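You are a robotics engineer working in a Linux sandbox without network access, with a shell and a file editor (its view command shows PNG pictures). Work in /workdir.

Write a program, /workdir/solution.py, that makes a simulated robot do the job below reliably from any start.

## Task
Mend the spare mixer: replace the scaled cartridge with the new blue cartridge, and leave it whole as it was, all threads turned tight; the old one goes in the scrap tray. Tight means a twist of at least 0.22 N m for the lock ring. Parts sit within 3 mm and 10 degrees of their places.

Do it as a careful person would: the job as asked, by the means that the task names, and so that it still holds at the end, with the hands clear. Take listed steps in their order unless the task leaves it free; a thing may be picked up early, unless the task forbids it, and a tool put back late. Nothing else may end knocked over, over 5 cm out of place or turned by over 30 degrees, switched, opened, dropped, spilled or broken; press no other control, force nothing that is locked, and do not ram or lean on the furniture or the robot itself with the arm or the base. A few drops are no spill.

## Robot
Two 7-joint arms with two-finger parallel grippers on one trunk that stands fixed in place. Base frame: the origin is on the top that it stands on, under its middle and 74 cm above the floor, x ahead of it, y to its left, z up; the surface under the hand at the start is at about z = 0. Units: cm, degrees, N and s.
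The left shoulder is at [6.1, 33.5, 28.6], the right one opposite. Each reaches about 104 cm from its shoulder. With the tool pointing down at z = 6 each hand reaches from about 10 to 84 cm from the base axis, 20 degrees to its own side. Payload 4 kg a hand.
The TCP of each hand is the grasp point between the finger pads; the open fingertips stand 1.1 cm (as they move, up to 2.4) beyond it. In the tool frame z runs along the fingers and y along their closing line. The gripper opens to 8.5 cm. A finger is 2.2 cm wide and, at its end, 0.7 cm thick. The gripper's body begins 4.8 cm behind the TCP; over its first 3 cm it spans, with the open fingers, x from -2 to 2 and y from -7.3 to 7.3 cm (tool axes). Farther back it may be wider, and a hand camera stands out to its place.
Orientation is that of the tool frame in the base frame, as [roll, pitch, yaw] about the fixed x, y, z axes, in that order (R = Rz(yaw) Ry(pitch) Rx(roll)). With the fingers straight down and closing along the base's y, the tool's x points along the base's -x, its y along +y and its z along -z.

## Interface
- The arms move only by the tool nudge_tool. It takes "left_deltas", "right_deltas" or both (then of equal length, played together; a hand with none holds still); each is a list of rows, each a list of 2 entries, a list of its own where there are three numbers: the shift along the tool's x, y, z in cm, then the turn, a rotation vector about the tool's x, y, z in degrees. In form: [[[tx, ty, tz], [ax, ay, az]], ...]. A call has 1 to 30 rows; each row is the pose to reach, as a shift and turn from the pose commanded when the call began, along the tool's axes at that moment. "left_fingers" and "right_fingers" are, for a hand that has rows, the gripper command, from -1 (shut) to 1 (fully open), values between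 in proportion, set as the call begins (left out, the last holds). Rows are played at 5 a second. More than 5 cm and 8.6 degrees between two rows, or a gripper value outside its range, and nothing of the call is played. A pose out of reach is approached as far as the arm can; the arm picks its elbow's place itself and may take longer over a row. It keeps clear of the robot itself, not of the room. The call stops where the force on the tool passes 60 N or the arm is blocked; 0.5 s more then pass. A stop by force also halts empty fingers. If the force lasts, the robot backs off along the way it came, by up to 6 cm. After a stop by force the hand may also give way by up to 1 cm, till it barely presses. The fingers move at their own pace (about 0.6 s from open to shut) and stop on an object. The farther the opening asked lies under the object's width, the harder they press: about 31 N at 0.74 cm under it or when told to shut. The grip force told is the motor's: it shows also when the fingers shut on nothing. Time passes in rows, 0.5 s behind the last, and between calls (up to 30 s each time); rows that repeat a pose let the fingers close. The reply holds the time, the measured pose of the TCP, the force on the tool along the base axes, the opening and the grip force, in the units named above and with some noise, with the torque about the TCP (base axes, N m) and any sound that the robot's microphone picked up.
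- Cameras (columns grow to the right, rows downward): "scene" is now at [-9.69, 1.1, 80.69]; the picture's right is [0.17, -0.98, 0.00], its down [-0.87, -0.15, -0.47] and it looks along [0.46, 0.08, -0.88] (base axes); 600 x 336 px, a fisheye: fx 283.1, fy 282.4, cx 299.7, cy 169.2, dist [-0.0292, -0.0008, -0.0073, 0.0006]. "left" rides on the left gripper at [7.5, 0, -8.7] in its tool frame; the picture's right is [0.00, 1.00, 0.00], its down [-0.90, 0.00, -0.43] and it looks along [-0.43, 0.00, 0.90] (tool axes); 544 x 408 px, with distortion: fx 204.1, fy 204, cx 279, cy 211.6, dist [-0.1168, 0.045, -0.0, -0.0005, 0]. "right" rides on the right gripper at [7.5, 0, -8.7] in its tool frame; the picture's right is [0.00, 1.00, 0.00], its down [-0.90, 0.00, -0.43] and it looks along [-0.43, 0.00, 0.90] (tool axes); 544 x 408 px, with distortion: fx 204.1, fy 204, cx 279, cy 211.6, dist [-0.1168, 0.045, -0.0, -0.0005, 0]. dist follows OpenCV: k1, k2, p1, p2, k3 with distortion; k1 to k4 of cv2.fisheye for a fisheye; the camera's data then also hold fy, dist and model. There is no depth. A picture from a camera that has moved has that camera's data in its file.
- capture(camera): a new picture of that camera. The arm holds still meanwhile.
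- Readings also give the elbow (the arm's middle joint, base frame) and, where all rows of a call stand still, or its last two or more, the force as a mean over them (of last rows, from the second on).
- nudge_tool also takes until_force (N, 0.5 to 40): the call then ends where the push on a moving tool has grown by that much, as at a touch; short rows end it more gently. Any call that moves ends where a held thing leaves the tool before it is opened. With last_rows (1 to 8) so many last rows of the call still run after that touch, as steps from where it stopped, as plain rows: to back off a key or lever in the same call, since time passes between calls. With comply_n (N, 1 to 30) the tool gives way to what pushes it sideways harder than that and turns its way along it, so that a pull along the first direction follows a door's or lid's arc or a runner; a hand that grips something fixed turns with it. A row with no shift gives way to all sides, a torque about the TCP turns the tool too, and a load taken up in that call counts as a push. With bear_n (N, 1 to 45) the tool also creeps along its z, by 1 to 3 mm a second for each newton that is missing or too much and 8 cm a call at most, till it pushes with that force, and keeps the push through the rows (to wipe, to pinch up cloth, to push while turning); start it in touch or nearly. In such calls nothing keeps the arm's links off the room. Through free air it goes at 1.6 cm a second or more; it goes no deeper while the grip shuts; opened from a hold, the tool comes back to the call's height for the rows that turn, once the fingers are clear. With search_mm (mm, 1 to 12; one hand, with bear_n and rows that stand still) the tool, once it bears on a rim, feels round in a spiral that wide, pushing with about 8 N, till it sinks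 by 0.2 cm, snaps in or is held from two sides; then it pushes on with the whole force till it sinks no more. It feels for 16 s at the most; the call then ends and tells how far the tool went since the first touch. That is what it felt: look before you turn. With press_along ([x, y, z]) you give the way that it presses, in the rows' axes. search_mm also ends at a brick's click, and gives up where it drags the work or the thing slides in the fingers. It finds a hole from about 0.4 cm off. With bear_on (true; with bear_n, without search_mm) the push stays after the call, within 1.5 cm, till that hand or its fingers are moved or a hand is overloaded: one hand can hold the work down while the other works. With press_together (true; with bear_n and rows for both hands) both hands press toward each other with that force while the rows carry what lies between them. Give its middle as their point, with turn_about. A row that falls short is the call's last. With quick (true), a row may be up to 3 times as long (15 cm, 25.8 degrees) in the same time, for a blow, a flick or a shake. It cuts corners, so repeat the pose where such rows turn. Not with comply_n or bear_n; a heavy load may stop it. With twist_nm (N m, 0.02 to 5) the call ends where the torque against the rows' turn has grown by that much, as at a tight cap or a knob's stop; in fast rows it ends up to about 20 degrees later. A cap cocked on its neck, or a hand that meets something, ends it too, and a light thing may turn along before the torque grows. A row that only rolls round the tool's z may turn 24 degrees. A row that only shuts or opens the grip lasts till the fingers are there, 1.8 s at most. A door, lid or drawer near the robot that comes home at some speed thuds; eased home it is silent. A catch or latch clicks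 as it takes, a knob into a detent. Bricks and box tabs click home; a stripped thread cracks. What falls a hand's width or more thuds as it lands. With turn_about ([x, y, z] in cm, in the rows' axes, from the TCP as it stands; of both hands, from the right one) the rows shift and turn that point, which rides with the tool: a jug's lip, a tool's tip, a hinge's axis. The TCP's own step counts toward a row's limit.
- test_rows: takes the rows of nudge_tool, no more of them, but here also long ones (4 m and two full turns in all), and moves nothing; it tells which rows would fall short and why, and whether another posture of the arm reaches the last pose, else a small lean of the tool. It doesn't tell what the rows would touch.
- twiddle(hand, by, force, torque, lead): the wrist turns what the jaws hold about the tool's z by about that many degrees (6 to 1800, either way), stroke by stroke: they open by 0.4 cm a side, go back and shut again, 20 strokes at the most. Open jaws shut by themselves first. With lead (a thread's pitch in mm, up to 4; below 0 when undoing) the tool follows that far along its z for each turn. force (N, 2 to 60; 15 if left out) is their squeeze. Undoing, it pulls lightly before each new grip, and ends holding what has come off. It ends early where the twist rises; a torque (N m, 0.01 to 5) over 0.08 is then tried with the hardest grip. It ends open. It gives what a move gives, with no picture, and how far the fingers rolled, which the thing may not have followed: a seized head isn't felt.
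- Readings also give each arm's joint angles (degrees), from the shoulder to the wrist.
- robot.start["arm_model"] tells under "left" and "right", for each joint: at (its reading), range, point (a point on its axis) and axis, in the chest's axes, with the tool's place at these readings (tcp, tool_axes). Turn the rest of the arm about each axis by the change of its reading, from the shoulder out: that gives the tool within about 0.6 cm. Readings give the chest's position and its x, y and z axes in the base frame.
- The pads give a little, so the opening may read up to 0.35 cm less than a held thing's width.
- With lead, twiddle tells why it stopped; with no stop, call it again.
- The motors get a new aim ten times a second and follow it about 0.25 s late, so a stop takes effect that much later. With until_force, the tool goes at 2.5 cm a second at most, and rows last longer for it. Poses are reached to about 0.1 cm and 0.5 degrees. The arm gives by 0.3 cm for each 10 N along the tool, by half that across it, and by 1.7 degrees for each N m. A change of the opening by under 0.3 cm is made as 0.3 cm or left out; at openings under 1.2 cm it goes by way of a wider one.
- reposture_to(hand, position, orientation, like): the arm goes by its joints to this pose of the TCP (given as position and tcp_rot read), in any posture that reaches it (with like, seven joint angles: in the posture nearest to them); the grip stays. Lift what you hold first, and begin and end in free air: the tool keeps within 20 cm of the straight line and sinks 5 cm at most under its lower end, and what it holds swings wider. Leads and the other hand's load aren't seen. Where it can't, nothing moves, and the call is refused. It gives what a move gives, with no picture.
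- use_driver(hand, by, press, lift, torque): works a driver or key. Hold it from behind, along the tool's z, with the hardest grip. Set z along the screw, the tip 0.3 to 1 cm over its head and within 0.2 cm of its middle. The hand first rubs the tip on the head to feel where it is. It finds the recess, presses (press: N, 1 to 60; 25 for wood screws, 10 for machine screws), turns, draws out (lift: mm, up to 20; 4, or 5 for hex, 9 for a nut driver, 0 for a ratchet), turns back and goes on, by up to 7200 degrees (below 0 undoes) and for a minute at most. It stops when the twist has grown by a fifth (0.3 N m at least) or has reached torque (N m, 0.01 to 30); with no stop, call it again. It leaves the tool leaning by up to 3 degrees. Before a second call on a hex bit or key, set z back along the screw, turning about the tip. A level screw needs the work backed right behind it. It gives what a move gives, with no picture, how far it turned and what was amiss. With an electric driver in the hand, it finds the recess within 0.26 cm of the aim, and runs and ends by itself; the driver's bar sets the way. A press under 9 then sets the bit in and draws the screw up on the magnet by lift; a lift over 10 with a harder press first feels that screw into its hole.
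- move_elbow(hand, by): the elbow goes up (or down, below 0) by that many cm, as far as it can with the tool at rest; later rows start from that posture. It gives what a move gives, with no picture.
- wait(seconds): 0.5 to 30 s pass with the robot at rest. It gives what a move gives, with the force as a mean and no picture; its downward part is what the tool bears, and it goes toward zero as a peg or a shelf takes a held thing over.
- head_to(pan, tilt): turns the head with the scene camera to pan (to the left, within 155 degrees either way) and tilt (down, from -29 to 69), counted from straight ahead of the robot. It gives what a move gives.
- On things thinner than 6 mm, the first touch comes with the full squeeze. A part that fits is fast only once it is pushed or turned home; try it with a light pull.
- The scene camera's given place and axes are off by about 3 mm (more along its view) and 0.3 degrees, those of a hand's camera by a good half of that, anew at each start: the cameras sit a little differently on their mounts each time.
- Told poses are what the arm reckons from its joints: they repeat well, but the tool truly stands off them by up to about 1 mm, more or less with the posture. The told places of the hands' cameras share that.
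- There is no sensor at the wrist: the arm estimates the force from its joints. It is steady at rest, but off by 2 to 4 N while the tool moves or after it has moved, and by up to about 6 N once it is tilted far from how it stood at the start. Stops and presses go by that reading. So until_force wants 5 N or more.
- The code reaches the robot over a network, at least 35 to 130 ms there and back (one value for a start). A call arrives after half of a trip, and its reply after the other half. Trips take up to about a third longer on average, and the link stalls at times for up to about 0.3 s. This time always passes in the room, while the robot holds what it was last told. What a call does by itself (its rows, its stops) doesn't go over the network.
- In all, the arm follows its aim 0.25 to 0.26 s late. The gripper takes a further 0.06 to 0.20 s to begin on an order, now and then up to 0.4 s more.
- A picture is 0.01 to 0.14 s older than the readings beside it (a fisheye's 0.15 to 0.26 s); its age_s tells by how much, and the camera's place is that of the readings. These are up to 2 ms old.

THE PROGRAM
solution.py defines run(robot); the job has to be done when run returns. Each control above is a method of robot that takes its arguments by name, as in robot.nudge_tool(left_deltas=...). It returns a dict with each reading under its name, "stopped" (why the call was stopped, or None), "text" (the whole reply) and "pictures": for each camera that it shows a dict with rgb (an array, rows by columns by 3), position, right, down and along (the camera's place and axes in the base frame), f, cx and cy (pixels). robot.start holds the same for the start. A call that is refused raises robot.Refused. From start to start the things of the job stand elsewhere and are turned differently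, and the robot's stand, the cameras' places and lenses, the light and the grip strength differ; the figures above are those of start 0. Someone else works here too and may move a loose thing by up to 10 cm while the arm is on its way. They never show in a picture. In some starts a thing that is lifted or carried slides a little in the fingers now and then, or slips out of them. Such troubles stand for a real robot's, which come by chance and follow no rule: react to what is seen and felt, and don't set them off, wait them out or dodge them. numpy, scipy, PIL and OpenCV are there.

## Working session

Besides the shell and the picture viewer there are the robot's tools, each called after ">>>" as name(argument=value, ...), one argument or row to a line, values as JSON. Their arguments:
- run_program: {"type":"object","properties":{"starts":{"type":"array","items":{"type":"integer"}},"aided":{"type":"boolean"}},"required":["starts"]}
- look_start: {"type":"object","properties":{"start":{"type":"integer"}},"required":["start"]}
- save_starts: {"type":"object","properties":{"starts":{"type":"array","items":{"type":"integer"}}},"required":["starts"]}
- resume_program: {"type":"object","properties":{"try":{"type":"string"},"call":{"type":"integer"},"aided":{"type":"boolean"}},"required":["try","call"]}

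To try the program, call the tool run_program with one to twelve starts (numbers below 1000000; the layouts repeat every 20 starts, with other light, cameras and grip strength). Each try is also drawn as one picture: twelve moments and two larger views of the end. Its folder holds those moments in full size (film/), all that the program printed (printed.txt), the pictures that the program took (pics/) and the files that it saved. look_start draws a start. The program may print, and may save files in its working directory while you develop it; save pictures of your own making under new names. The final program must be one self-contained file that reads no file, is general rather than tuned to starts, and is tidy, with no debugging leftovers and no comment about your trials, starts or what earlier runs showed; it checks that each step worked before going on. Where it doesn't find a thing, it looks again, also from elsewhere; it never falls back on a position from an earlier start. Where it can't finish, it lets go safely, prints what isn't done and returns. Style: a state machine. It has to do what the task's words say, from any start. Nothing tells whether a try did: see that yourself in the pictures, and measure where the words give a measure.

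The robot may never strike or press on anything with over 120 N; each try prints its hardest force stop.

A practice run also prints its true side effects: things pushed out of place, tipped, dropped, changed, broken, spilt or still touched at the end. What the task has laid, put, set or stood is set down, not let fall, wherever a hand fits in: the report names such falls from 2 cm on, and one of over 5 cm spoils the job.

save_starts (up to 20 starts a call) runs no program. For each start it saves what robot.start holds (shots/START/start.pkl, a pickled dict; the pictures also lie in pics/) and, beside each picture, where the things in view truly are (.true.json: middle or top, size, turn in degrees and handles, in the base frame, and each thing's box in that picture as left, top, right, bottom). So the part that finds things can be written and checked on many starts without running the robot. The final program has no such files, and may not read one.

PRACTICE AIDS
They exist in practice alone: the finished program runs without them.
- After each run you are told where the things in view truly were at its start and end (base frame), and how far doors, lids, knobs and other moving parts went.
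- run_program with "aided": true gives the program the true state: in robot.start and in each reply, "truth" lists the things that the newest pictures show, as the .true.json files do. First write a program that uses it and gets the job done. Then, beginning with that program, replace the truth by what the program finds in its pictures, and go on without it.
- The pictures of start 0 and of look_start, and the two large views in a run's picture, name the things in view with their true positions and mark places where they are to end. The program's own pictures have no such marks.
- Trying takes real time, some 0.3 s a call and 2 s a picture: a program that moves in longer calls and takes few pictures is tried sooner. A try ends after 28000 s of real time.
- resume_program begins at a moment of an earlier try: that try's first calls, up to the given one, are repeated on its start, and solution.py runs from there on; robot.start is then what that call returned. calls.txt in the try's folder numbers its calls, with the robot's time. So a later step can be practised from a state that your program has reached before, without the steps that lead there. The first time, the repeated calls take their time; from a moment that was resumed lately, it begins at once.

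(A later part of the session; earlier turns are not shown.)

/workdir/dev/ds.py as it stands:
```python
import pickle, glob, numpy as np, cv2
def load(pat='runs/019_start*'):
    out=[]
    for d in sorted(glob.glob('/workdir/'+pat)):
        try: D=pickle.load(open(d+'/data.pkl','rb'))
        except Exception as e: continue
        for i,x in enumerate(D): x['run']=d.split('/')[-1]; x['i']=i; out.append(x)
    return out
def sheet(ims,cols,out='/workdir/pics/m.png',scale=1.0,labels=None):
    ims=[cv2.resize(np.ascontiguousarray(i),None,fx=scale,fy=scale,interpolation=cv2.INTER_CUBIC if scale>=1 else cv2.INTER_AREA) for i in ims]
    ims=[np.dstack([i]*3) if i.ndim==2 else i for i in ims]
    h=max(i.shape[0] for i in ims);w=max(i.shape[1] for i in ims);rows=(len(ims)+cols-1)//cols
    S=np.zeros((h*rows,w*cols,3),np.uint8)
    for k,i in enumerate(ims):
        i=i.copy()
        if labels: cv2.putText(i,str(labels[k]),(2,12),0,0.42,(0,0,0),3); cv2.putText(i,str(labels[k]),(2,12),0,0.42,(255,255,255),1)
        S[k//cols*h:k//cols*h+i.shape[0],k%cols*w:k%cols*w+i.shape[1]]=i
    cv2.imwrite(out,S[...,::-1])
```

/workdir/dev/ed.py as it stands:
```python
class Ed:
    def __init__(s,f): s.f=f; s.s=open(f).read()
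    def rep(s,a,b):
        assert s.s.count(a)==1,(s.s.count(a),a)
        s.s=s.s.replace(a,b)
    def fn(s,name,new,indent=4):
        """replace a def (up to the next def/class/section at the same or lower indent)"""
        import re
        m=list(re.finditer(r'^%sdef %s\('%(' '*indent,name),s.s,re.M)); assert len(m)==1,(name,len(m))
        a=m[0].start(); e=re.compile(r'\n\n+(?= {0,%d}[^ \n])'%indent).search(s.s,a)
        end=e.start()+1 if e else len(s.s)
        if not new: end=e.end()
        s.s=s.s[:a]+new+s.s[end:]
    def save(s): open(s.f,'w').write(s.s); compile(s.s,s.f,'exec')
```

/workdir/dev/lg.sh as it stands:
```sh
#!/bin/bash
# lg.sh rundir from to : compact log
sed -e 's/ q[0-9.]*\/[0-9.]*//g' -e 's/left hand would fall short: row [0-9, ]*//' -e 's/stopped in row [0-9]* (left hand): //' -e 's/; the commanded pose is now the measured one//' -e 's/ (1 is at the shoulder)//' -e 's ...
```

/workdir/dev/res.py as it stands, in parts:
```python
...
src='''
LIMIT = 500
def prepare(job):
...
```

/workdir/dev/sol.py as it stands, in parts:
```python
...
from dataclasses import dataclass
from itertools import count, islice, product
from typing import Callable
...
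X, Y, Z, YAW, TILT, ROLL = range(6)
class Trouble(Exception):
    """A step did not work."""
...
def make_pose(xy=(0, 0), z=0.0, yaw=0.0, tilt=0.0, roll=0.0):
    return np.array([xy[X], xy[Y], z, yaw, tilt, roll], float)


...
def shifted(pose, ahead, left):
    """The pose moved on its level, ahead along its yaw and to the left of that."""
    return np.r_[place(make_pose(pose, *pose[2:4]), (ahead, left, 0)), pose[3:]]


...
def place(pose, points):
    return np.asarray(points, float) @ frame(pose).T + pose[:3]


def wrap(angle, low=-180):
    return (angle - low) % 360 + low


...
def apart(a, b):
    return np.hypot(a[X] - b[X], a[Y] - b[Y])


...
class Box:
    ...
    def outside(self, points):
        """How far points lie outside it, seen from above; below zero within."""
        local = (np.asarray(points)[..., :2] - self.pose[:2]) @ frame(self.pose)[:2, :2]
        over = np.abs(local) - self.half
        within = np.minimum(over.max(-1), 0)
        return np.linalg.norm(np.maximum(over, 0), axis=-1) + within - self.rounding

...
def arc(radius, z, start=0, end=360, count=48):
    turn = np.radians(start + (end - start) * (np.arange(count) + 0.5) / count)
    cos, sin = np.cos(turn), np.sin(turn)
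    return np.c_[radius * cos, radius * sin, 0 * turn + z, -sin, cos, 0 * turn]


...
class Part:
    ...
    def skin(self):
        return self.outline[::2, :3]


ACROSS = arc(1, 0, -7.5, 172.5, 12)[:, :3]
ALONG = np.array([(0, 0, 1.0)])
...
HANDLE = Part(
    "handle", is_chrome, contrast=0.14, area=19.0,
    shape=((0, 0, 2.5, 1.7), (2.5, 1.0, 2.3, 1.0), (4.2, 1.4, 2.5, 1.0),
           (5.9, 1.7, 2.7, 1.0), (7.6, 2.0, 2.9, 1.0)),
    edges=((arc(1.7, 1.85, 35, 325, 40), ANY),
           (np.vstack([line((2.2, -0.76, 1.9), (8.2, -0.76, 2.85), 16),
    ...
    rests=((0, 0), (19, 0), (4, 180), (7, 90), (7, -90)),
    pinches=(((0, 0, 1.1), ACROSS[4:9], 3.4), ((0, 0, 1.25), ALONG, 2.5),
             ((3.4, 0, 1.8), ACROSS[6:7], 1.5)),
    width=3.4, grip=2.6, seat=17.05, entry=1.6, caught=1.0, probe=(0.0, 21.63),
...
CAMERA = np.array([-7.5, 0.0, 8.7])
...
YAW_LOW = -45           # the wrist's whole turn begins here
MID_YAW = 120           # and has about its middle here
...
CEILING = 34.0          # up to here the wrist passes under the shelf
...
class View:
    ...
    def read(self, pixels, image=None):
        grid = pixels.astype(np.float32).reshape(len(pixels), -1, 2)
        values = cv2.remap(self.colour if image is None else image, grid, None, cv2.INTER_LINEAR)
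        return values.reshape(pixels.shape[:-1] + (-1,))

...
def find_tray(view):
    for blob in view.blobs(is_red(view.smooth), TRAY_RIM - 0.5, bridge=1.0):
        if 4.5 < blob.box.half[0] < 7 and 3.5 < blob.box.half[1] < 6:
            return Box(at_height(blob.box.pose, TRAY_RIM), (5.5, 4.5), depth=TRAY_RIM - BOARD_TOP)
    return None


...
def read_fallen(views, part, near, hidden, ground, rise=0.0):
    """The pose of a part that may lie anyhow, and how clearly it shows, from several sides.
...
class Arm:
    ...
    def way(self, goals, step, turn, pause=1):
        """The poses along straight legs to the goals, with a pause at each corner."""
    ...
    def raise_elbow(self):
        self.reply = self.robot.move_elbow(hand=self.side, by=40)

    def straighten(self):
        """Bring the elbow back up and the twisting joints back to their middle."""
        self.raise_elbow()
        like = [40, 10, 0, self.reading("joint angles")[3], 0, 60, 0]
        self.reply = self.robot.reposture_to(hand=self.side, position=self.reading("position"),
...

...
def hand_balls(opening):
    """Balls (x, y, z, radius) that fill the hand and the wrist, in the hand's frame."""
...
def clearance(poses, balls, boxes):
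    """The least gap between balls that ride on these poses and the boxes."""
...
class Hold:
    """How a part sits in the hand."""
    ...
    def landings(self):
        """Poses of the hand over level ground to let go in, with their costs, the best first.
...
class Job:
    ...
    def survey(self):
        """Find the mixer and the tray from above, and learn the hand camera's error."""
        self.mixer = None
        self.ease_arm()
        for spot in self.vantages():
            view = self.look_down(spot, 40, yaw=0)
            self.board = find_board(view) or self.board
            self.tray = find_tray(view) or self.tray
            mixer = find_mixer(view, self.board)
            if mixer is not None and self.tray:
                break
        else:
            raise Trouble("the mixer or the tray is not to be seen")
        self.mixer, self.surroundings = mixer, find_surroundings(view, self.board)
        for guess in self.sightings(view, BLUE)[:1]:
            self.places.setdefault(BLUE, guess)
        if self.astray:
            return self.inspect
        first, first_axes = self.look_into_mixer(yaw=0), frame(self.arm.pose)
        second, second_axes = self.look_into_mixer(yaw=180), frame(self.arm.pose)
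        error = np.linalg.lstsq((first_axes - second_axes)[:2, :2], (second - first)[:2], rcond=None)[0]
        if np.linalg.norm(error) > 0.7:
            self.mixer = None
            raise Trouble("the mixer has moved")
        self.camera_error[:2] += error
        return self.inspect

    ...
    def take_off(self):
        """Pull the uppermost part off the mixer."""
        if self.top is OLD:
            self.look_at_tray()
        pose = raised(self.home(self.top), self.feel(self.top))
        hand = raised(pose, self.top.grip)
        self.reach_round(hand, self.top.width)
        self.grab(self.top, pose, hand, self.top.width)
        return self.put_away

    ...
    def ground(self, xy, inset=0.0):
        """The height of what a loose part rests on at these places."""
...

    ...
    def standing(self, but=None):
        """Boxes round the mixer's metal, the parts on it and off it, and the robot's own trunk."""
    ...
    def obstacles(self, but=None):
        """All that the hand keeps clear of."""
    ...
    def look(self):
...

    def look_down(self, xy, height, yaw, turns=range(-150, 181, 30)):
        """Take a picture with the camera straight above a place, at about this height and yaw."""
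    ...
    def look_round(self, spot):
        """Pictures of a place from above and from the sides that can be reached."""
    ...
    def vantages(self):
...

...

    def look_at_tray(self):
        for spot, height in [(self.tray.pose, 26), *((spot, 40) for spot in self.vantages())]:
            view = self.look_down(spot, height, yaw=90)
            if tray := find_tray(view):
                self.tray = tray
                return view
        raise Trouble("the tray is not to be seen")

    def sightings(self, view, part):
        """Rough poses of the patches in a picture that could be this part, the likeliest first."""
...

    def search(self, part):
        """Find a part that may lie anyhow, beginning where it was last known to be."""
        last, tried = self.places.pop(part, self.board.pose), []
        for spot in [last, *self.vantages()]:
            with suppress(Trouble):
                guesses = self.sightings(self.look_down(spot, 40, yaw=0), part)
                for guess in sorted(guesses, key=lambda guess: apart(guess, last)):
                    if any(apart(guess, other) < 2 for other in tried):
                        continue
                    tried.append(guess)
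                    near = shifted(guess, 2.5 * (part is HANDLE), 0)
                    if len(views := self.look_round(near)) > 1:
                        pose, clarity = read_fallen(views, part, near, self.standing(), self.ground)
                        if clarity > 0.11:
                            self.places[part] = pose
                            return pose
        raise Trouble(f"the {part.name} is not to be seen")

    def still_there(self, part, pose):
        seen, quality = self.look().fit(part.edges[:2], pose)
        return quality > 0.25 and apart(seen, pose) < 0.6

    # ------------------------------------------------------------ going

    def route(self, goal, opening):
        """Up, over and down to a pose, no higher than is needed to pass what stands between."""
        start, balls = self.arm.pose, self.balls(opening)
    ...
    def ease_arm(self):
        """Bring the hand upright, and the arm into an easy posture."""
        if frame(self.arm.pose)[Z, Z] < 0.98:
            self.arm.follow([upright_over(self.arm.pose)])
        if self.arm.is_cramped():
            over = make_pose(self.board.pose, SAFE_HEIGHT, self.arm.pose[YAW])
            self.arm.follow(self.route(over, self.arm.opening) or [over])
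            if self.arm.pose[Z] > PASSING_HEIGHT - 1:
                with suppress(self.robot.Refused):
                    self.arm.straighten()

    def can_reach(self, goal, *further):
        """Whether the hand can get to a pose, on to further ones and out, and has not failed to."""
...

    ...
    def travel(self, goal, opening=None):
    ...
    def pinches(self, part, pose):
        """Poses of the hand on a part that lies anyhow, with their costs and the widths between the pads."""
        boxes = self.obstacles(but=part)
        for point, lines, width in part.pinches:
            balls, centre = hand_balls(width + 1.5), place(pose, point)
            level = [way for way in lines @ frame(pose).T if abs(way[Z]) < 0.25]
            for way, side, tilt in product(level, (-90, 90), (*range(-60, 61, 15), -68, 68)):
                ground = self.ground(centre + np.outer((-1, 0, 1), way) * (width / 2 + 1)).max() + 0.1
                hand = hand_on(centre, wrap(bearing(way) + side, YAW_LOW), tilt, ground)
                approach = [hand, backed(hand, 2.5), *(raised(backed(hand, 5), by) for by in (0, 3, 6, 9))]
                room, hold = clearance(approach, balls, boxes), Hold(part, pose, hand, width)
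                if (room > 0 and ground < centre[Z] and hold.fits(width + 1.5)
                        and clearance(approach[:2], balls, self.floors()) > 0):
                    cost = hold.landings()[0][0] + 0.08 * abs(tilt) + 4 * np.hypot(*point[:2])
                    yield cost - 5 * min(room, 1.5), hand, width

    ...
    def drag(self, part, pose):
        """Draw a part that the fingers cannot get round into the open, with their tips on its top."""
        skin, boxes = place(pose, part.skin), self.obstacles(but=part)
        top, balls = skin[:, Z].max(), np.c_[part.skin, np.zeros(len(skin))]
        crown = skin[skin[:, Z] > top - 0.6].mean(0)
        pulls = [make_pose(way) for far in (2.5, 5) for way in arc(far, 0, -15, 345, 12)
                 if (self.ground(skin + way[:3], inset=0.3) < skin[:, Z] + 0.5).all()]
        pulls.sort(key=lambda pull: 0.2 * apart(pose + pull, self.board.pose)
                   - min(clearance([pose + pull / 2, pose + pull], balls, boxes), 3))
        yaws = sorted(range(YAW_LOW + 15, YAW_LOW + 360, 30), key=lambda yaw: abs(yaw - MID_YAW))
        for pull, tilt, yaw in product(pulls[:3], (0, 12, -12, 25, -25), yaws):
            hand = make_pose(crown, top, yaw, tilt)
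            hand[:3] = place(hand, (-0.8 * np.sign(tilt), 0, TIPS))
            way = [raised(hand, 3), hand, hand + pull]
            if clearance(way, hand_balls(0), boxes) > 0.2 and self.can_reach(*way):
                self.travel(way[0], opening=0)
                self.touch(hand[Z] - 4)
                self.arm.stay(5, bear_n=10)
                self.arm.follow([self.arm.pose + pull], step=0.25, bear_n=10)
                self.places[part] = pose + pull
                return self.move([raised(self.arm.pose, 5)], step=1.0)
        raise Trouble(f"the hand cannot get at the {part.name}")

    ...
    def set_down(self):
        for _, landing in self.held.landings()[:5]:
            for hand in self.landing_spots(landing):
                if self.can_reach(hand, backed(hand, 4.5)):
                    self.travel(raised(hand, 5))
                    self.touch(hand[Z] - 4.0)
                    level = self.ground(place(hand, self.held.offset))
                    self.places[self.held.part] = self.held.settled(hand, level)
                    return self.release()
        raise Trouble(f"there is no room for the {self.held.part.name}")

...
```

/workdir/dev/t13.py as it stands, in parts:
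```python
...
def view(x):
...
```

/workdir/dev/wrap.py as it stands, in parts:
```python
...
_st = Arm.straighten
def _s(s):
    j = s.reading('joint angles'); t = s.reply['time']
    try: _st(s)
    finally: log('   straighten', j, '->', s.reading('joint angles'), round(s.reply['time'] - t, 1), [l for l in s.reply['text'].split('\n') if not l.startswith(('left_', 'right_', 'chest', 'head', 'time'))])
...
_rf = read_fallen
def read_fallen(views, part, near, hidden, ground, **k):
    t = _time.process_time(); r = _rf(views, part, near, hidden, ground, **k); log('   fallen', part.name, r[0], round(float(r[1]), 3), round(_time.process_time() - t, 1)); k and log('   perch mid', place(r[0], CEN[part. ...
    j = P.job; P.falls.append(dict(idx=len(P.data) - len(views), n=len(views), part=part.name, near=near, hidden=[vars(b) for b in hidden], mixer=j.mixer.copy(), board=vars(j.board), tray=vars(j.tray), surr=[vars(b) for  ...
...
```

```bash
cd /workdir/dev; python3 sr.py 047 14 | cut -c1-140 | grep -v "not to be seen" | grep -E "==|INJECT|LIFT" ; echo; ./lg.sh 047_start4 1 3000 150 | grep -B7 -A2 "MOVED.*scrap tray" | head -40;  echo; ./lg.sh 047_start18 1 3000 150 | grep -A24 "INJECT scaled"
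```

```text
== 047_start3 END 735 1190.3 [
   PUT_@34 INJECT handle [-2.9 -2.7 24.3]
    PUT_@163 INJECT dome cover [-0.5 -1.4 23.7] -> [0]
    PUT_@273 INJECT lock ring [-0.9 -2.2 23.5] -> [0]
    PUT_@329 INJECT scaled cartridge [ 0.7 -3.0 25.7 -> [90]
    PUT_@391 INJECT blue cartridge [-3.5 17.2 24.9] -> [0]
    PUT_@578 INJECT handle [ -8.5 -11.1 23.5] -> [176, 19]
== 047_start4 END 792 1042.0 [
   PUT_@27 INJECT handle [-1.9 -1.4 24.3 ]
    PUT_@279 INJECT dome cover [-0.7 -1.3 23.8 ] -> [0]
    PUT_@403 INJECT lock ring [-3.8 1.8 23.5] -> [0]
    PUT_@456 INJECT scaled cartridge [ 0.7 -3.0 25.6 -> [66]
   PUT_@546 INJECT lock ring [-3.4 0.9 23.9]
== 047_start6 END 1129 1943.5 
    PUT_@26 INJECT handle [-1.7 -1.5 24.2] -> [166, 90, 19]
    PUT_@176 INJECT dome cover [-0.0 -0.0 23.4] -> []
    PUT_@245 INJECT lock ring [-2.0 -4.3 23.6] -> [0]
   PUT_@299 INJECT scaled cartridge [ 0.5 -1.9 25.6]
   PUT_@1041 INJECT blue cartridge [-5.8 13.4 25.0]
== 047_start11 END 1218 411.0 [
   PUT_@27 INJECT handle [-1.4 -1.2 24.2]
== 047_start15 END 782 1119.7 [
   PUT_@28 INJECT handle [-1.2 -1.0 24.3]
    PUT_@286 INJECT dome cover [-0.8 -1.2 23.7] -> [0]
    PUT_@400 INJECT lock ring [-1.4 -1.9 23.5] -> [0]
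    PUT_@454 INJECT scaled cartridge [ 0.7 -3.0 25.6 -> [90, 90]
    PUT_@560 INJECT blue cartridge [ 2.5 20.9 25.0] -> [0]
== 047_start16 END 530 740.9 [(
    PUT_@27 INJECT handle [-2.3 -2.0 24.2] -> [173, 176, 19]
    PUT_@181 INJECT dome cover [-1.4 -1.3 23.7] -> [0]
   PUT_@292 INJECT lock ring [-2.3 -4.1 23.5]
== 047_start18 END 819 1177.0 [
    PUT_@24 INJECT handle [-2.3 -2.1 24.1] -> [176, 176, 19]
    PUT_@198 INJECT dome cover [-0.6 -0.5 23.7] -> [0]
    PUT_@317 INJECT lock ring [-2.1 -3.8 23.5] -> [0]
   PUT_@370 INJECT scaled cartridge [ 1.2 -3.3 25.7]
== 047_start19 END 375 475.9 [(
    PUT_@24 INJECT handle [-2.0 -1.8 24.3] -> [19]
    PUT_@77 INJECT dome cover [-0.3 -0.2 23.8] -> []
   PUT_@146 INJECT lock ring [-1.4 -2.4 23.5]

SCRAP call 467 t 658.6 None
RETRIEVE call 470 t 661.1 None
 unreachable (row 5: joint 4 at its end; short by 2.5 cm and 35.0 degrees; no clear posture reaches 
    (+5)
 fallen scaled cartridge [ 32.18 -23.52 2.69 78.07 61.56 -9.2 ] 0.134 4.2
 search scaled cartridge [ 32.18 -23.52 2.69 78.07 61.56 -9.2 ] TRUE [[32.3, -20.6, 4.4], -151.0, 66]
 !! MOVED 701.3 scaled cartridge [32.3, -20.6, 4.4] -151.0 -> [32.2, -20.8, 4.4] -147.0 67
 !! MOVED 701.3 scrap tray [34.6, -24.5, 2.3] -90.0 -> [35.0, -24.3, 2.3] -88.0 1
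 grab scaled cartridge [ 32.19 -21.61 5.15 93. -0.1 0.3 ] [-1.96 0.16 -2.41] 3.67
 !! MOVED 704.1 scrap tray [35.0, -24.3, 2.3] -88.0 -> [35.1, -24.2, 7.3] -87.0 1
 !! INHAND 708.4 scaled cartridge [ 0.05 -0.01 -0.02] tilt 96 [34.4, -24.3, 8.3] op 3.67
 !! MOVED 708.4 scrap tray [35.1, -24.2, 7.3] -87.0 -> [39.3, -24.1, 8.2] -30.0 28
 !! MOVED 712.4 scrap tray [39.3, -24.1, 8.2] -30.0 -> [39.4, -24.1, 4.7] -30.0 27
 touch 5.9 lowest 0.35 true-believed [-4.79 -1. 0.27 -2.42 11.67] off axis 
 !! MOVED 715.2 scaled cartridge [34.4, -24.4, 4.8] -127.0 -> [35.0, -24.6, 4.4] -88.0 65
 !! MOVED 715.2 scrap tray [39.4, -24.2, 4.6] -30.0 -> [39.8, -24.6, 2.3] -32.0 0
 release [ 32.91 -23.46 9.87 150.7 28.2 0.4 ]
INSPECT call 505 t 716.3 None

 INJECT scaled cartridge [ 1.2 -3.3 25.7]
 heard 578.5 thud
 !! INHAND 578.5 scaled cartridge [ 5.53 -0.77 19.08] tilt 90 [32.1, -16.2, 2.6] op 1.9
 !! MOVED 578.5 scrap tray [36.4, -24.3, 2.3] -84.0 -> [36.5, -24.7, 2.3] -83.0 0
 ## put_away: the scaled cartridge has slipped
RECOVER call 375 t 580.1 None
INSPECT call 378 t 584.1 None
 look_into_mixer [29.98 -6.51 0. 90.54 0. 0. ] None err [-0.12 -0.04] 0.5 tilt 0
SCRAP call 381 t 586.0 None
RETRIEVE call 384 t 588.6 None
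 fallen scaled cartridge [ 30.03 -13.32 2.66 18.86 86.42 76.1 ] 0.228 4.1
 search scaled cartridge [ 30.03 -13.32 2.66 18.86 86.42 76.1 ] TRUE [[32.1, -16.2, 2.6], 34.0, 90]
 touch 6.98 lowest 2.88
 !! MOVED 645.4 lock ring [27.8, -17.4, 1.9] 91.0 -> [26.9, -17.8, 1.9] 90.0 0
 !! MOVED 645.4 scaled cartridge [32.1, -16.2, 2.6] 34.0 -> [30.9, -16.2, 2.7] 29.0 90
 drag scaled cartridge [ 28.85 -14.55 11.07 209.9 12.1 -0.1 ] believed [ 27.53 -13.32 2.66 18.86 86.42 76.1 ] TRUE [[30.8, -16.2, 2.7], 28.0, 90]
INSPECT call 416 t 647.4 None
 look_into_mixer [29.96 -6.49 0. 89.42 0. 0. ] None err [-0.14 -0.02] -0.6 tilt 0
SCRAP call 420 t 653.5 None
RETRIEVE call 423 t 656.1 None
 fallen scaled cartridge [ 29.04 -13.2 2.67 207.4 82.95 -90.02] 0.17 4.2
 search scaled cartridge [ 29.04 -13.2 2.67 207.4 82.95 -90.02] TRUE [[30.8, -16.2, 2.7], 28.0, 90]
 touch 6.84 lowest 2.72
 !! MOVED 709.0 lock ring [26.8, -17.9, 1.9] 90.0 -> [25.4, -18.4, 1.9] 92.0 0
 !! MOVED 709.0 scaled cartridge [30.9, -16.3, 2.7] 28.0 -> [29.2, -16.3, 2.8] 30.0 89
```

```bash
cd /workdir/dev; ./lg.sh 047_start6 1 3000 150 | grep -A18 "INJECT blue";  ./lg.sh 047_start6 1 3000 150 | grep -A300 "INJECT scaled" | grep -E "search|grab|release|drag|##" | head -30; echo; ./lg.sh 047_start11 1 3000 150 | grep -A24 "INJECT handle"; python3 - <<'E'
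from ds import *
D=load('runs/047_start11')
print([(x['call'],np.round(x['pic']['position'],0).tolist()) for x in D][5:22])
sheet([x['pic']['rgb'] for x in D[5:17]],4,scale=0.6,labels=[x['call'] for x in D[5:17]])
E
```

```text
 INJECT blue cartridge [-5.89 13.42 25.01]
 heard 1776.2 thud
 !! INHAND 1776.2 blue cartridge [ 0.96 -8.1 18.38] tilt 90 [22.5, 19.2, 2.8] op 1.88
 ## put_on: the blue cartridge has slipped
RECOVER call 1061 t 1778.0 None
INSPECT call 1064 t 1782.0 None
 look_into_mixer [30.07 -1.46 0. 89.47 0. 0. ] None err [-0.03 0.11] -0.5 tilt 0
RETRIEVE call 1067 t 1786.1 None
 unreachable (row 3: joint 4 at its end; short by 1.2 cm and 0.0 degrees; another posture of the arm reach
    (+6)
 fallen blue cartridge [ 23.36 15.97 3.01 12.7 81.89 -90.31] 0.363 3.9
 search blue cartridge [ 23.36 15.97 3.01 12.7 81.89 -90.31] TRUE [[22.5, 19.2, 2.8], -167.0, 90]
 stands_ready False
 unreachable (row 3: joint 4 at its end; short by 1.0 cm and 12.0 degrees; another posture 
    (+13)
 grab blue cartridge [ 22.97 17.73 4.39 283.2 15.1 0.2 ] [ 2.11 -0. -0.85] 3.81
 unreachable (row 4: the arm would meet the robot's body; short by 1.0 cm and 12.0 degrees; another postur
    (+2)
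 ## retrieve: there is no room for the blue cartridge
 ## put_away: the scaled cartridge has slipped
 search scaled cartridge [ 29.31 -10.22 2.85 44.32 83.28 71.94] TRUE [[32.4, -11.7, 2.6], 62.0, 90]
 drag scaled cartridge [ 28.7 -9.87 11.27 119.9 -0.2 -0.1 ] believed [27.14 -8.97 2.85 44.32 83.28 71.94] TRUE [[30.3, -10.5, 2.6], 62.0, 90]
 search scaled cartridge [ 27.28 -8.94 2.91 240.77 81.67 -91.07] TRUE [[30.3, -10.5, 2.6], 62.0, 90]
 drag scaled cartridge [ 31.64 -9.42 11.55 209.8 12.2 0. ] believed [ 29.78 -8.94 2.91 240.77 81.67 -91.07] TRUE [[32.8, -10.8, 2.7], 62.0, 90]
 search scaled cartridge [29.66 -9.17 2.91 59.86 71.06 88.48] TRUE [[32.8, -10.8, 2.7], 62.0, 90]
 drag scaled cartridge [ 33.76 -10.09 11.33 119.8 -0.1 -0.1 ] believed [32.16 -9.17 2.91 59.86 71.06 88.48] TRUE [[35.2, -10.8, 2.6], 62.0, 90]
 search scaled cartridge [32.1 -9.22 2.94 64.36 78.77 92.28] TRUE [[35.2, -10.8, 2.6], 62.0, 90]
 drag scaled cartridge [ 31.11 -10.01 11.21 119.7 0. -0.2 ] believed [29.6 -9.22 2.94 64.36 78.77 92.28] TRUE [[32.7, -10.8, 2.6], 62.0, 90]
 search scaled cartridge [ 29.56 -9.12 3. 85.34 85.87 114.96] TRUE [[32.7, -10.8, 2.6], 62.0, 90]
 drag scaled cartridge [ 33.24 -9.89 11.24 119.9 -0.3 -0.1 ] believed [ 32.06 -9.12 3. 85.34 85.87 114.96] TRUE [[35.2, -10.8, 2.6], 62.0, 90]
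 search scaled cartridge [ 32.11 -9.19 2.89 243.88 85.81 -87.46] TRUE [[35.2, -10.8, 2.6], 62.0, 90]
 drag scaled cartridge [ 31.03 -10.02 11.29 120. 0.1 0. ] believed [ 29.61 -9.19 2.89 243.88 85.81 -87.46] TRUE [[32.6, -10.8, 2.6], 62.0, 90]
 search scaled cartridge [ 29.58 -9.28 2.87 257.86 85.9 -74.54] TRUE [[32.6, -10.8, 2.6], 62.0, 90]
 drag scaled cartridge [ 33.61 -9.98 11.26 120.1 -0.1 -0.1 ] believed [ 32.08 -9.28 2.87 257.86 85.9 -74.54] TRUE [[35.2, -10.9, 2.6], 62.0, 90]
 search scaled cartridge [32.07 -9.35 2.94 65.35 78.41 92.8 ] TRUE [[35.2, -10.9, 2.6], 62.0, 90]
 drag scaled cartridge [ 30.99 -10.02 11.29 120.2 0.2 -0. ] believed [29.57 -9.35 2.94 65.35 78.41 92.8 ] TRUE [[32.7, -10.9, 2.6], 63.0, 90]
 search scaled cartridge [29.61 -9.32 2.76 38.02 85.69 65.63] TRUE [[32.7, -10.9, 2.6], 63.0, 90]
 drag scaled cartridge [ 33.55 -10.21 11.26 119.7 0.2 0. ] believed [32.11 -9.32 2.76 38.02 85.69 65.63] TRUE [[35.1, -10.9, 2.6], 63.0, 90]
 search scaled cartridge [ 32.02 -9.43 2.88 258.94 84.67 -74.43] TRUE [[35.1, -10.9, 2.6], 63.0, 90]
 drag scaled cartridge [ 31.03 -10.15 11.25 120.2 0.1 0.1 ] believed [ 29.52 -9.43 2.88 258.94 84.67 -74.43] TRUE [[32.6, -10.8, 2.6], 63.0, 90]
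 search scaled cartridge [ 29.51 -9.44 2.82 259.74 83.99 -73.87] TRUE [[32.6, -10.8, 2.6], 63.0, 90]
 drag scaled cartridge [ 33.6 -10.02 11.19 120. -0.2 0.3 ] believed [ 32.01 -9.44 2.82 259.74 83.99 -73.87] TRUE [[35.2, -10.9, 2.6], 63.0, 90]
 search scaled cartridge [32.1 -9.43 2.87 62.87 78.76 90.1 ] TRUE [[35.2, -10.9, 2.6], 63.0, 90]
 drag scaled cartridge [ 31.04 -10.33 11.21 119.7 -0.1 -0.1 ] believed [29.6 -9.43 2.87 62.87 78.76 90.1 ] TRUE [[32.8, -11.1, 2.6], 64.0, 90]
 search scaled cartridge [ 29.68 -9.55 2.8 248.55 78.88 -84.74] TRUE [[32.8, -11.1, 2.6], 64.0, 90]
 drag scaled cartridge [ 33.86 -10.44 11.24 120. 0. 0.1 ] believed [ 32.18 -9.55 2.8 248.55 78.88 -84.74] TRUE [[35.2, -11.2, 2.6], 64.0, 90]
 search scaled cartridge [ 32.14 -9.82 2.88 245.67 69.7 -88.33] TRUE [[35.2, -11.2, 2.6], 64.0, 90]
 drag scaled cartridge [ 36.29 -10.61 11.28 119.9 0. 0. ] believed [ 34.64 -9.82 2.88 245.67 69.7 -88.33] TRUE [[37.6, -11.6, 2.7], 64.0, 90]
 search scaled cartridge [ 34.44 -10.17 2.92 246.75 80.55 -86.92] TRUE [[37.6, -11.6, 2.7], 64.0, 90]

 INJECT handle [-1.41 -1.22 24.27]
 heard 41.2 thud
 !! INHAND 41.2 mixer handle [-14.12 23.26 22.05] tilt 176 [9.9, 14.3, 1.1] op 4.4
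 ## put_away: the handle has slipped
RECOVER call 32 t 42.7 dome cover
INSPECT call 36 t 48.1 dome cover
 look_into_mixer [35.05 -1.51 0. 90.41 0. 0. ] dome cover err [-0.05 -0.04] 0.4 tilt 0
RETRIEVE call 39 t 50.1 dome cover
 unreachable (row 3: joint 4 at its end; short by 6.5 cm and 0.0 degrees; another posture of the arm re
    (+13)
 fallen handle [ 13.53 12.81 0.22 157.29 16.14 -0.93] 0.023 4.0
 unreachable (row 3: joint 4 at its end; short by 7.5 cm and 0.0 degrees; another posture of the arm re
    (+22)
 fallen handle [ 13.16 12.85 2.34 155.03 -4.28 -177.17] 0.05 4.2
 unreachable (row 2: the arm would meet the robot's body; short by 4.4 cm and 23.0 degrees; no clear posture reaches 
    (+47)
 fallen handle [ 1.45 -2.84 0.49 -0.73 -19.88 -16.97] 0.017 2.8
 unreachable (row 2: the arm would meet the robot's body; short by 13.4 cm and 23.0 degrees; no clear posture reaches th
    (+122)
 fallen handle [ 13.14 -36.22 4.72 113.44 50.56 -26.46] -0.075 2.7
 unreachable (row 1: the arm would meet the robot's body; short by 13.8 cm and 6.0 degrees; no clear posture reaches the
    (+136)
 fallen handle [ 3.88 25.57 0.55 -22.25 0.75 -23.62] -0.045 1.8
 ## retrieve: the handle is not to be seen
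RECOVER call 483 t 216.7 dome cover
[(39, [35.0, -2.0, 33.0]), (42, [33.0, -3.0, 40.0]), (45, [32.0, 1.0, 40.0]), (51, [15.0, 14.0, 18.0]), (55, [26.0, 14.0, 19.0]), (65, [15.0, 25.0, 20.0]), (75, [4.0, 14.0, 29.0]), (79, [15.0, 3.0, 18.0]), (83, [26.0, 1.0, 40.0]), (86, [32.0, -13.0, 40.0]), (89, [32.0, 15.0, 40.0]), (92, [40.0, 1.0, 40.0]), (95, [39.0, -13.0, 40.0]), (98, [39.0, 15.0, 40.0]), (101, [18.0, 1.0, 40.0]), (107, [12.0, 14.0, 19.0]), (111, [23.0, 14.0, 19.0])]
```

View /workdir/pics/m.png

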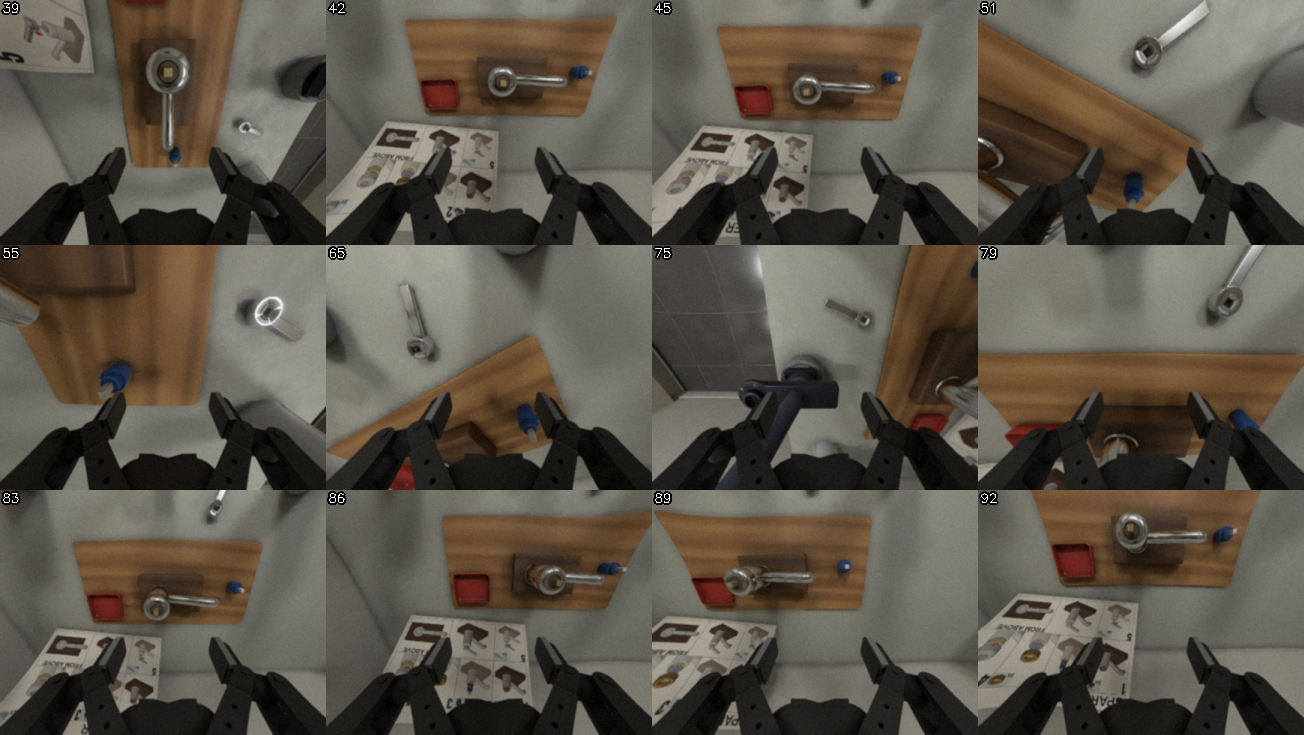

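```bash
cd /workdir/dev; ./lg.sh 047_start11 1 3000 170 | grep -A8 "INSPECT call" | tail -22 | head -14; cat > e23.py <<'E'
from ed import Ed
e=Ed('sol.py')
e.rep("        for _, landing in self.held.landings()[:5]:\n","        for _, landing in self.held.landings():\n")
e.fn('search','''    def search(self, part):
        """Find a part that may lie anyhow, beginning where it was last known to be."""
        last, tried = self.places.pop(part, self.board.pose), []
        best, clearest = None, 0.04
        for guess in self.guesses(part, last):
            if all(apart(guess, other) > 2 for other in tried):
                tried.append(guess)
                near = shifted(guess, 2.5 * (part is HANDLE), 0)
                pose, clarity = read_fallen(self.look_round(near), part, near, self.standing(), self.ground)
                if clarity > clearest:
                    best, clearest = pose, clarity
                if clarity > 0.11:
                    break
        if best is None:
            raise Trouble(f"the {part.name} is not to be seen")
        self.places[part] = best
        return best

    def guesses(self, part, last):
        """The places where a fallen part may lie, as they come into view."""
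        for spot in [last, *self.vantages()]:
            self.ease_arm()
            if view := self.look_down(spot, 40, yaw=0):
                yield from sorted(self.sightings(view, part), key=lambda guess: apart(guess, last))
        yield last
''')
e.rep('''        pulls = [make_pose(way) for far in (2.5, 5) for way in arc(far, 0, -15, 345, 12)
                 if (self.ground(skin + way[:3], inset=0.3) < skin[:, Z] + 0.5).all()]
        pulls.sort(key=lambda pull: 0.2 * apart(pose + pull, self.board.pose)
                   - min(clearance([pose + pull / 2, pose + pull], balls, boxes), 3))
''','''
        def is_level(pull):
            swept = skin + np.linspace(pull[:3] / 4, pull[:3], 4)[:, None]
            return (self.ground(swept, inset=0.3) < skin[:, Z] + 0.5).all()

        def cost(pull):
            room = [min(clearance([pose + share * pull], balls, boxes), 3) for share in (0.5, 1, 1)]
            return 0.3 * max(self.board.outside(pose + pull), -5) + 0.1 * apart(pull, (0, 0)) - sum(room)

        pulls = [make_pose(way) for far in (2.5, 5, 9) for way in arc(far, 0, -15, 345, 12)]
        pulls = sorted(filter(is_level, pulls), key=cost)
''')
e.rep("for pull, tilt, yaw in product(pulls[:3],","for pull, tilt, yaw in product(pulls[:5],")
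e.rep('''                room, hold = clearance(approach, balls, boxes), Hold(part, pose, hand, width)
''','''                room = min(clearance(approach, balls, boxes), clearance([hand], hand_balls(width), boxes) + 0.2)
                hold = Hold(part, pose, hand, width)
''')
e.save()
E
grep -n "look_down\|look_round" sol.py
```

```text
 ## inspect: no place to look from is in reach
RECOVER call 1064 t 379.5 dome cover
INSPECT call 1067 t 385.8 dome cover
 straighten [-76.5, -30.9, 2.7, 125.9, 1.3, 85.0, 108.7] -> [-76.5, -30.9, 2.7, 125.9, 1.3, 85.0, 108.7] 0.8 ['left hand out of reach, approached as far as the arm can: r
 unreachable (row 1: the arm would meet the robot's body; short by 23.0 cm and 30.0 degrees; another posture of the arm 
    (+44)
 ## inspect: no place to look from is in reach
RECOVER call 1115 t 387.8 dome cover
INSPECT call 1118 t 394.1 dome cover
 straighten [-76.5, -30.9, 2.7, 125.9, 1.3, 85.0, 108.7] -> [-76.5, -30.9, 2.7, 125.9, 1.3, 85.0, 108.7] 0.9 ['left hand out of reach, approached as far as the arm can: r
 unreachable (row 1: the arm would meet the robot's body; short by 23.0 cm and 30.0 degrees; another posture of the arm 
    (+43)
 ## inspect: no place to look from is in reach
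RECOVER call 1165 t 396.1 dome cover
888:            view = self.look_down(spot, 40, yaw=0)
977:        pose, clarity = read_fallen(self.look_round(spot), part, spot, [], self.ground, rise=3.0)
1112:    def look_down(self, xy, height, yaw, turns=range(-150, 181, 30)):
1123:    def look_round(self, spot):
1127:            views.append(self.look_down(spot, spot[Z] + 18.5, 90))
1131:                views.append(self.look_down(side, spot[Z] + 18.5, yaw + 90, (0, 30, -30, 150, -150, 180)))
1141:            view = self.look_down(self.mixer, 32.5, yaw)
1158:            view = self.look_down(spot, height, yaw=90)
1180:            view = self.look_down(guess, height, guess[YAW] if part is HANDLE else 90)
1197:            for guess in self.sightings(self.look_down(spot, 40, yaw=0), part)[:2]:
1207:                guesses = self.sightings(self.look_down(spot, 40, yaw=0), part)
1213:                    if len(views := self.look_round(near)) > 1:
```

```bash
cd /workdir/dev; cat > e24.py <<'E'
exec(open('e23.py').read().replace('e.save()',''))
e.fn('look_down','''    def look_down(self, xy, height, yaw, turns=range(-150, 181, 30)):
        """A picture from straight above a place, at about this height and yaw, if that is in reach."""
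        rises = [rise for rise in (0, 3, 6, 10, 14) if height + rise - CAMERA[Z] <= CEILING]
        for rise, turn in sorted(product(rises, turns), key=lambda off: 25 * off[0] + abs(off[1])):
            hand = make_pose(xy, height + rise, wrap(yaw + turn, YAW_LOW))
            hand[:3] = place(hand, -CAMERA)
            if clearance([hand], hand_balls(8.5), self.obstacles()) > 1.2 and self.can_reach(hand):
                self.travel(hand, opening=8.5)
                return self.look()
        return None
''')
e.fn('look_round','''    def examine(self, part, near, hidden, rise=0.0):
        """A fallen part's pose and how clearly it shows, from above and from all sides in reach."""
        height = near[Z] + 18.5
        views = [self.look_down(near, height, 90)]
        for yaw in (0, 90, 180, 270):
            side = shifted(make_pose(near, yaw=yaw), 11, 0)
            views.append(self.look_down(side, height, yaw + 90, (0, 30, -30, 150, -150, 180)))
        views = [view for view in views if view]
        return read_fallen(views, part, near, hidden, self.ground, rise) if views[1:] else (near, 0.0)
''')
e.fn('vantages','''    def overviews(self, *first):
        """Pictures from high above, of these places first and then of all the board."""
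        spots = [(0, 2), (0, 8), (-14, 2), (14, 2), (0, -6), (-14, -5), (14, -5), (0, 16), (0, -14)]
        for spot in [*first, *(place(self.board.pose, (*spot, 0)) for spot in spots)]:
            self.ease_arm()
            if view := self.look_down(spot, 40, yaw=0):
                yield view
''')
e.rep('''        self.ease_arm()
        for spot in self.vantages():
            view = self.look_down(spot, 40, yaw=0)
            self.board''','''        for view in self.overviews():
            self.board''')
e.rep('''        pose, clarity = read_fallen(self.look_round(spot), part, spot, [], self.ground, rise=3.0)
        self.places[part] = pose
''','''        pose, clarity = self.examine(part, spot, hidden=[], rise=3.0)
        self.places[part] = pose
''')
e.rep('''            view = self.look_down(self.mixer, 32.5, yaw)
''','''            if not (view := self.look_down(self.mixer, 32.5, yaw)):
                raise Trouble("the hand cannot get over the mixer")
''')
e.fn('look_at_tray','''    def look_at_tray(self):
        for view in chain([self.look_down(self.tray.pose, 26, yaw=90)], self.overviews()):
            if view and (tray := find_tray(view)):
                self.tray = tray
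                return view
        raise Trouble("the tray is not to be seen")
''')
e.rep("from itertools import count, islice, product","from itertools import chain, count, islice, product")
e.rep('''            view = self.look_down(guess, height, guess[YAW] if part is HANDLE else 90)
''','''            if not (view := self.look_down(guess, height, guess[YAW] if part is HANDLE else 90)):
                break
''')
e.rep('''        for spot in self.vantages():
            for guess in self.sightings(self.look_down(spot, 40, yaw=0), part)[:2]:
''','''        for view in self.overviews():
            for guess in self.sightings(view, part)[:2]:
''')
e.rep('''                pose, clarity = read_fallen(self.look_round(near), part, near, self.standing(), self.ground)
''','''                pose, clarity = self.examine(part, near, hidden=self.standing())
''')
e.rep('''        for spot in [last, *self.vantages()]:
            self.ease_arm()
            if view := self.look_down(spot, 40, yaw=0):
                yield from sorted(self.sightings(view, part), key=lambda guess: apart(guess, last))
''','''        for view in self.overviews(last):
            yield from sorted(self.sightings(view, part), key=lambda guess: apart(guess, last))
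''')
e.fn('straighten','''    def straighten(self, position):
        """Go upright to a position, with the elbow up and the twisting joints at their middle."""
        self.raise_elbow()
        self.reply = self.robot.reposture_to(
            hand=self.side, position=position.tolist(), orientation=[180, 0, MID_YAW - 180],
            like=[40, 10, 0, 95, 0, 70, 0])
''')
e.rep("self.arm.straighten()","self.arm.straighten(over[:3])")
e.save()
e=Ed('wrap.py')
e.rep("def _s(s):","def _s(s, *a):"); e.rep("try: _st(s)","try: _st(s, *a)")
e.rep("def read_fallen(views, part, near, hidden, ground, **k):","def read_fallen(views, part, near, hidden, ground, k=0):")
e.rep("_rf(views, part, near, hidden, ground, **k)","_rf(views, part, near, hidden, ground, k)")
e.save()
E
cp sol.py /tmp/s_before.py; git diff --stat 2>/dev/null; grep -c "def guesses" sol.py; python3 e24.py && python3 res.py 047_start11 HANDLE DOME
```

```text
0
```

>>> resume_program(
  try="047_start11",
  call=36,
  aided=true,
)

```text
start 11: the program ran to its end; ended at 350 s after 500 calls; force stops 0; side effects: none; picture: runs/048_start11/film.png
truly, at the start (base frame, cm): blue cartridge middle [33.0, 21.6, 4.4], turned 98.0 degrees; dome cover middle [35.1, -1.5, 15.3], turned -90.0 degrees; mixer handle middle [35.1, 1.9, 18.5], turned -90.0 degrees; mixer scrap top [39.6, -19.5, 1.4], turned -90.0 degrees; spare mixer middle [35.1, 3.4, 8.1], turned -90.0 degrees; scrap tray middle [39.6, -19.5, 2.3], turned -90.0 degrees; mixer parts board middle [33.6, 1.0, 0.5], turned -90.0 degrees; mixer leaflet middle [61.1, -23.2, 13.3], turned -95.0 degrees
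truly, at the end (base frame, cm): blue cartridge middle [33.0, 21.6, 4.4], turned 98.0 degrees; lock ring middle [35.1, -1.5, 14.9], turned -90.0 degrees; dome cover middle [35.1, -1.5, 15.3], turned -90.0 degrees; mixer handle middle [25.4, -9.6, 2.3], turned 116.0 degrees; scaled cartridge middle [35.1, -1.6, 15.2], turned -90.0 degrees; mixer scrap top [39.6, -19.5, 1.4], turned -90.0 degrees; spare mixer middle [35.1, 3.4, 8.1], turned -90.0 degrees; mixer parts board middle [33.6, 1.0, 0.5], turned -90.0 degrees; scrap tray middle [39.6, -19.5, 2.3], turned -90.0 degrees; mixer leaflet middle [61.1, -23.2, 13.3], turned -95.0 degrees
ion.py", line 1283, in move
    stopped = self.arm.follow(goals, **options)
  File "solution.py", line 703, in follow
    if self.play(self.rows(poses[first:first + 30]), **options):
       ~~~~~~~~~^^^^^^^^^^^^^^^^^^^^^^^^^^^^^^^^^^^^^^^^^^^^^^^
  File "solution.py", line 695, in play
    self.reply = self.robot.nudge_tool(**options)
                 ~~~~~~~~~~~~~~~~~~~~~^^^^^^^^^^^
  File "solution.py", line 1573, in g
    if s.n > globals().get('LIMIT', 900): raise RuntimeError('call limit')
                                          ^^^^^^^^^^^^^^^^^^^^^^^^^^^^^^^^
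RuntimeError: call limit
```

```bash
cd /workdir/dev; ./lg.sh 048_start11 1 70 150 | grep -v -E "unreach|\(\+"
```

```text
INSPECT call 0 t 48.1 dome cover
 look_into_mixer [35.05 -1.54 0. 88.98 0. 0. ] dome cover err [-0.05 -0.07] -1.0 tilt 0
RETRIEVE call 3 t 50.1 dome cover
 fallen handle [ 13.06 12.87 2.39 155.58 -4.42 -178.5 ] 0.071 3.4
 fallen handle [ 6.67 25.48 2.94 75.38 13.11 99.95] -0.018 1.4
 straighten [-111.2, -18.8, -148.8, 85.5, -9.7, 78.8, 112.8] -> [41.9, 16.7, -10.0, 86.3, 2.9, 77.1, 8.1] 9.6 []
 fallen handle [ 2.31 -2.13 0.65 -3.59 -30.01 -11.94] 0.021 2.0
 fallen handle [ 12.45 -37.44 4.9 110.6 51.96 -14.7 ] -0.063 2.0
 fallen handle [ 39.81 3.94 14.91 221.85 25.58 8.56] 0.0 3.1
 search handle [ 13.06 12.87 2.39 155.58 -4.42 -178.5 ] TRUE [[9.9, 14.3, 1.1], -24.0, 176]
 stands_ready False
 grab handle [ 13.67 11.87 2.15 305.9 59.7 0.3 ] [-0.88 0.07 -0.86] 3.35
 !! INHAND 256.9 mixer handle [ 0.02 0.05 -0.02] tilt 107 [26.6, -17.0, 10.2] op 3.35
 !! INHAND 258.6 mixer handle [-0. -0.04 0.06] tilt 91 [28.8, -23.3, 10.4] op 3.35
 touch 9.9 lowest 5.61 true-believed [-0.58 -1.53 0.6 -1.93 32.91] off axis 
 !! MOVED 266.1 mixer handle [28.8, -23.3, 5.8] -7.0 -> [29.6, -22.9, 2.3] 5.0 90
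 release [ 30.62 -19.67 13.73 268.8 -32.9 -0.1 ]
INSPECT call 447 t 267.2 dome cover
 look_into_mixer [35.05 -1.53 0. 90.04 0. 0. ] dome cover err [-0.05 -0.06] 0.0 tilt 0
RETRIEVE call 451 t 275.6 dome cover
 fallen handle [ 32.94 -21.23 2.77 184.6 6.52 -89.44] 0.245 3.1
 search handle [ 32.94 -21.23 2.77 184.6 6.52 -89.44] TRUE [[29.6, -22.9, 2.3], 5.0, 90]
 stands_ready False
 grab handle [ 33.45 -22.4 4.15 5. 15. -0. ] [-0.03 1.25 -1.44] 2.24
 !! INHAND 331.7 mixer handle [ 0.03 -0.07 0.07] tilt 44 [27.0, -13.9, 7.7] op 2.24
 !! INHAND 333.9 mixer handle [-0.08 -0.03 0.01] tilt 35 [26.1, -10.0, 7.9] op 2.24
 touch 5.1 lowest 1.01 true-believed [ 0.67 0.04 0.35 -0.61 5.39] off axis 
 !! MOVED 341.6 mixer handle [26.1, -10.1, 3.0] 111.0 -> [26.0, -10.0, 2.5] 112.0 31
 !! MOVED 342.7 mixer handle [26.0, -10.0, 2.5] 112.0 -> [25.4, -9.6, 2.3] 116.0 90
 release [ 19.59 -8.06 7.14 90. -20. -60.2 ]
INSPECT call 495 t 342.7 dome cover
 look_into_mixer [35.05 -1.53 0. 90.17 0. 0. ] dome cover err [-0.05 -0.06] 0.2 tilt 0
RETRIEVE call 499 t 350.1 dome cover
Traceback (most recent call last):
 File "solution.py", line 1641, in run
 P.job.run()
 ~~~~~~~~~^^
 File "solution.py", line 851, in run
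 state = state()
 File "solution.py", line 1589, in g
 r = f(self, *a, **k)
 File "solution.py", line 985, in retrieve
 pose = self.search(part)
 File "solution.py", line 1589, in g
 r = f(self, *a, **k)
 File "solution.py", line 1208, in search
 for guess in self.guesses(part, last):
 ~~~~~~~~~~~~^^^^^^^^^^^^
 File "solution.py", line 1224, in guesses
 for view in self.overviews(last):
 ~~~~~~~~~~~~~~^^^^^^
 File "solution.py", line 1136, in overviews
 if view := self.look_down(spot, 40, yaw=0):
 ~~~~~~~~~~~~~~^^^^^^^^^^^^^^^^^
```

```bash
cd /workdir/dev; grep -h " search handle" ../runs/0{3[3-9],4[0-8]}*/log.txt | awk '{print $NF}' | tr -d ']' | tr '\n' ' '; echo; tail -3 ../runs/048_start11/calls.txt; cat > e25.py <<'E'
from ed import Ed
e=Ed('sol.py')
e.rep('''    pinches=(((0, 0, 1.1), ACROSS[4:9], 3.4), ((0, 0, 1.25), ALONG, 2.5),
             ((3.4, 0, 1.8), ACROSS[6:7], 1.5)),''','''    pinches=(((0, 0, 1.1), ACROSS[4:9], 3.4), ((3.6, 0, 1.83), ACROSS[6:7], 1.5),
             ((3.6, 0, 1.83), np.array([(-0.16, 0, 0.99)]), 0.6)),''')
e.save()
E
python3 e25.py;  sed -i 's/^LIMIT = 500/LIMIT = 900/' res.py; python3 res.py 048_start11 HANDLE DOME
```

```text
149 90 19 19 19 18 19 19 19 19 19 19 19 19 19 19 19 19 19 19 19 166 166 166 166 166 167 167 167 167 167 167 167 167 167 167 167 167 167 167 27 19 18 19 0 0 0 0 0 0 19 19 0 18 19 166 176 27 19 19 18 0 19 176 19 166 176 90 19 176 90 90 90 19 18 19 90 90 19 19 176 19 23 19 36 29 19 19 90 19 173 176 19 176 176 19 19 11 19 176 19 179 178 176 19 166 90 19 176 90 
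534 350.1 s nudge_tool
535 350.1 s capture
536 350.2 s test_rows
```

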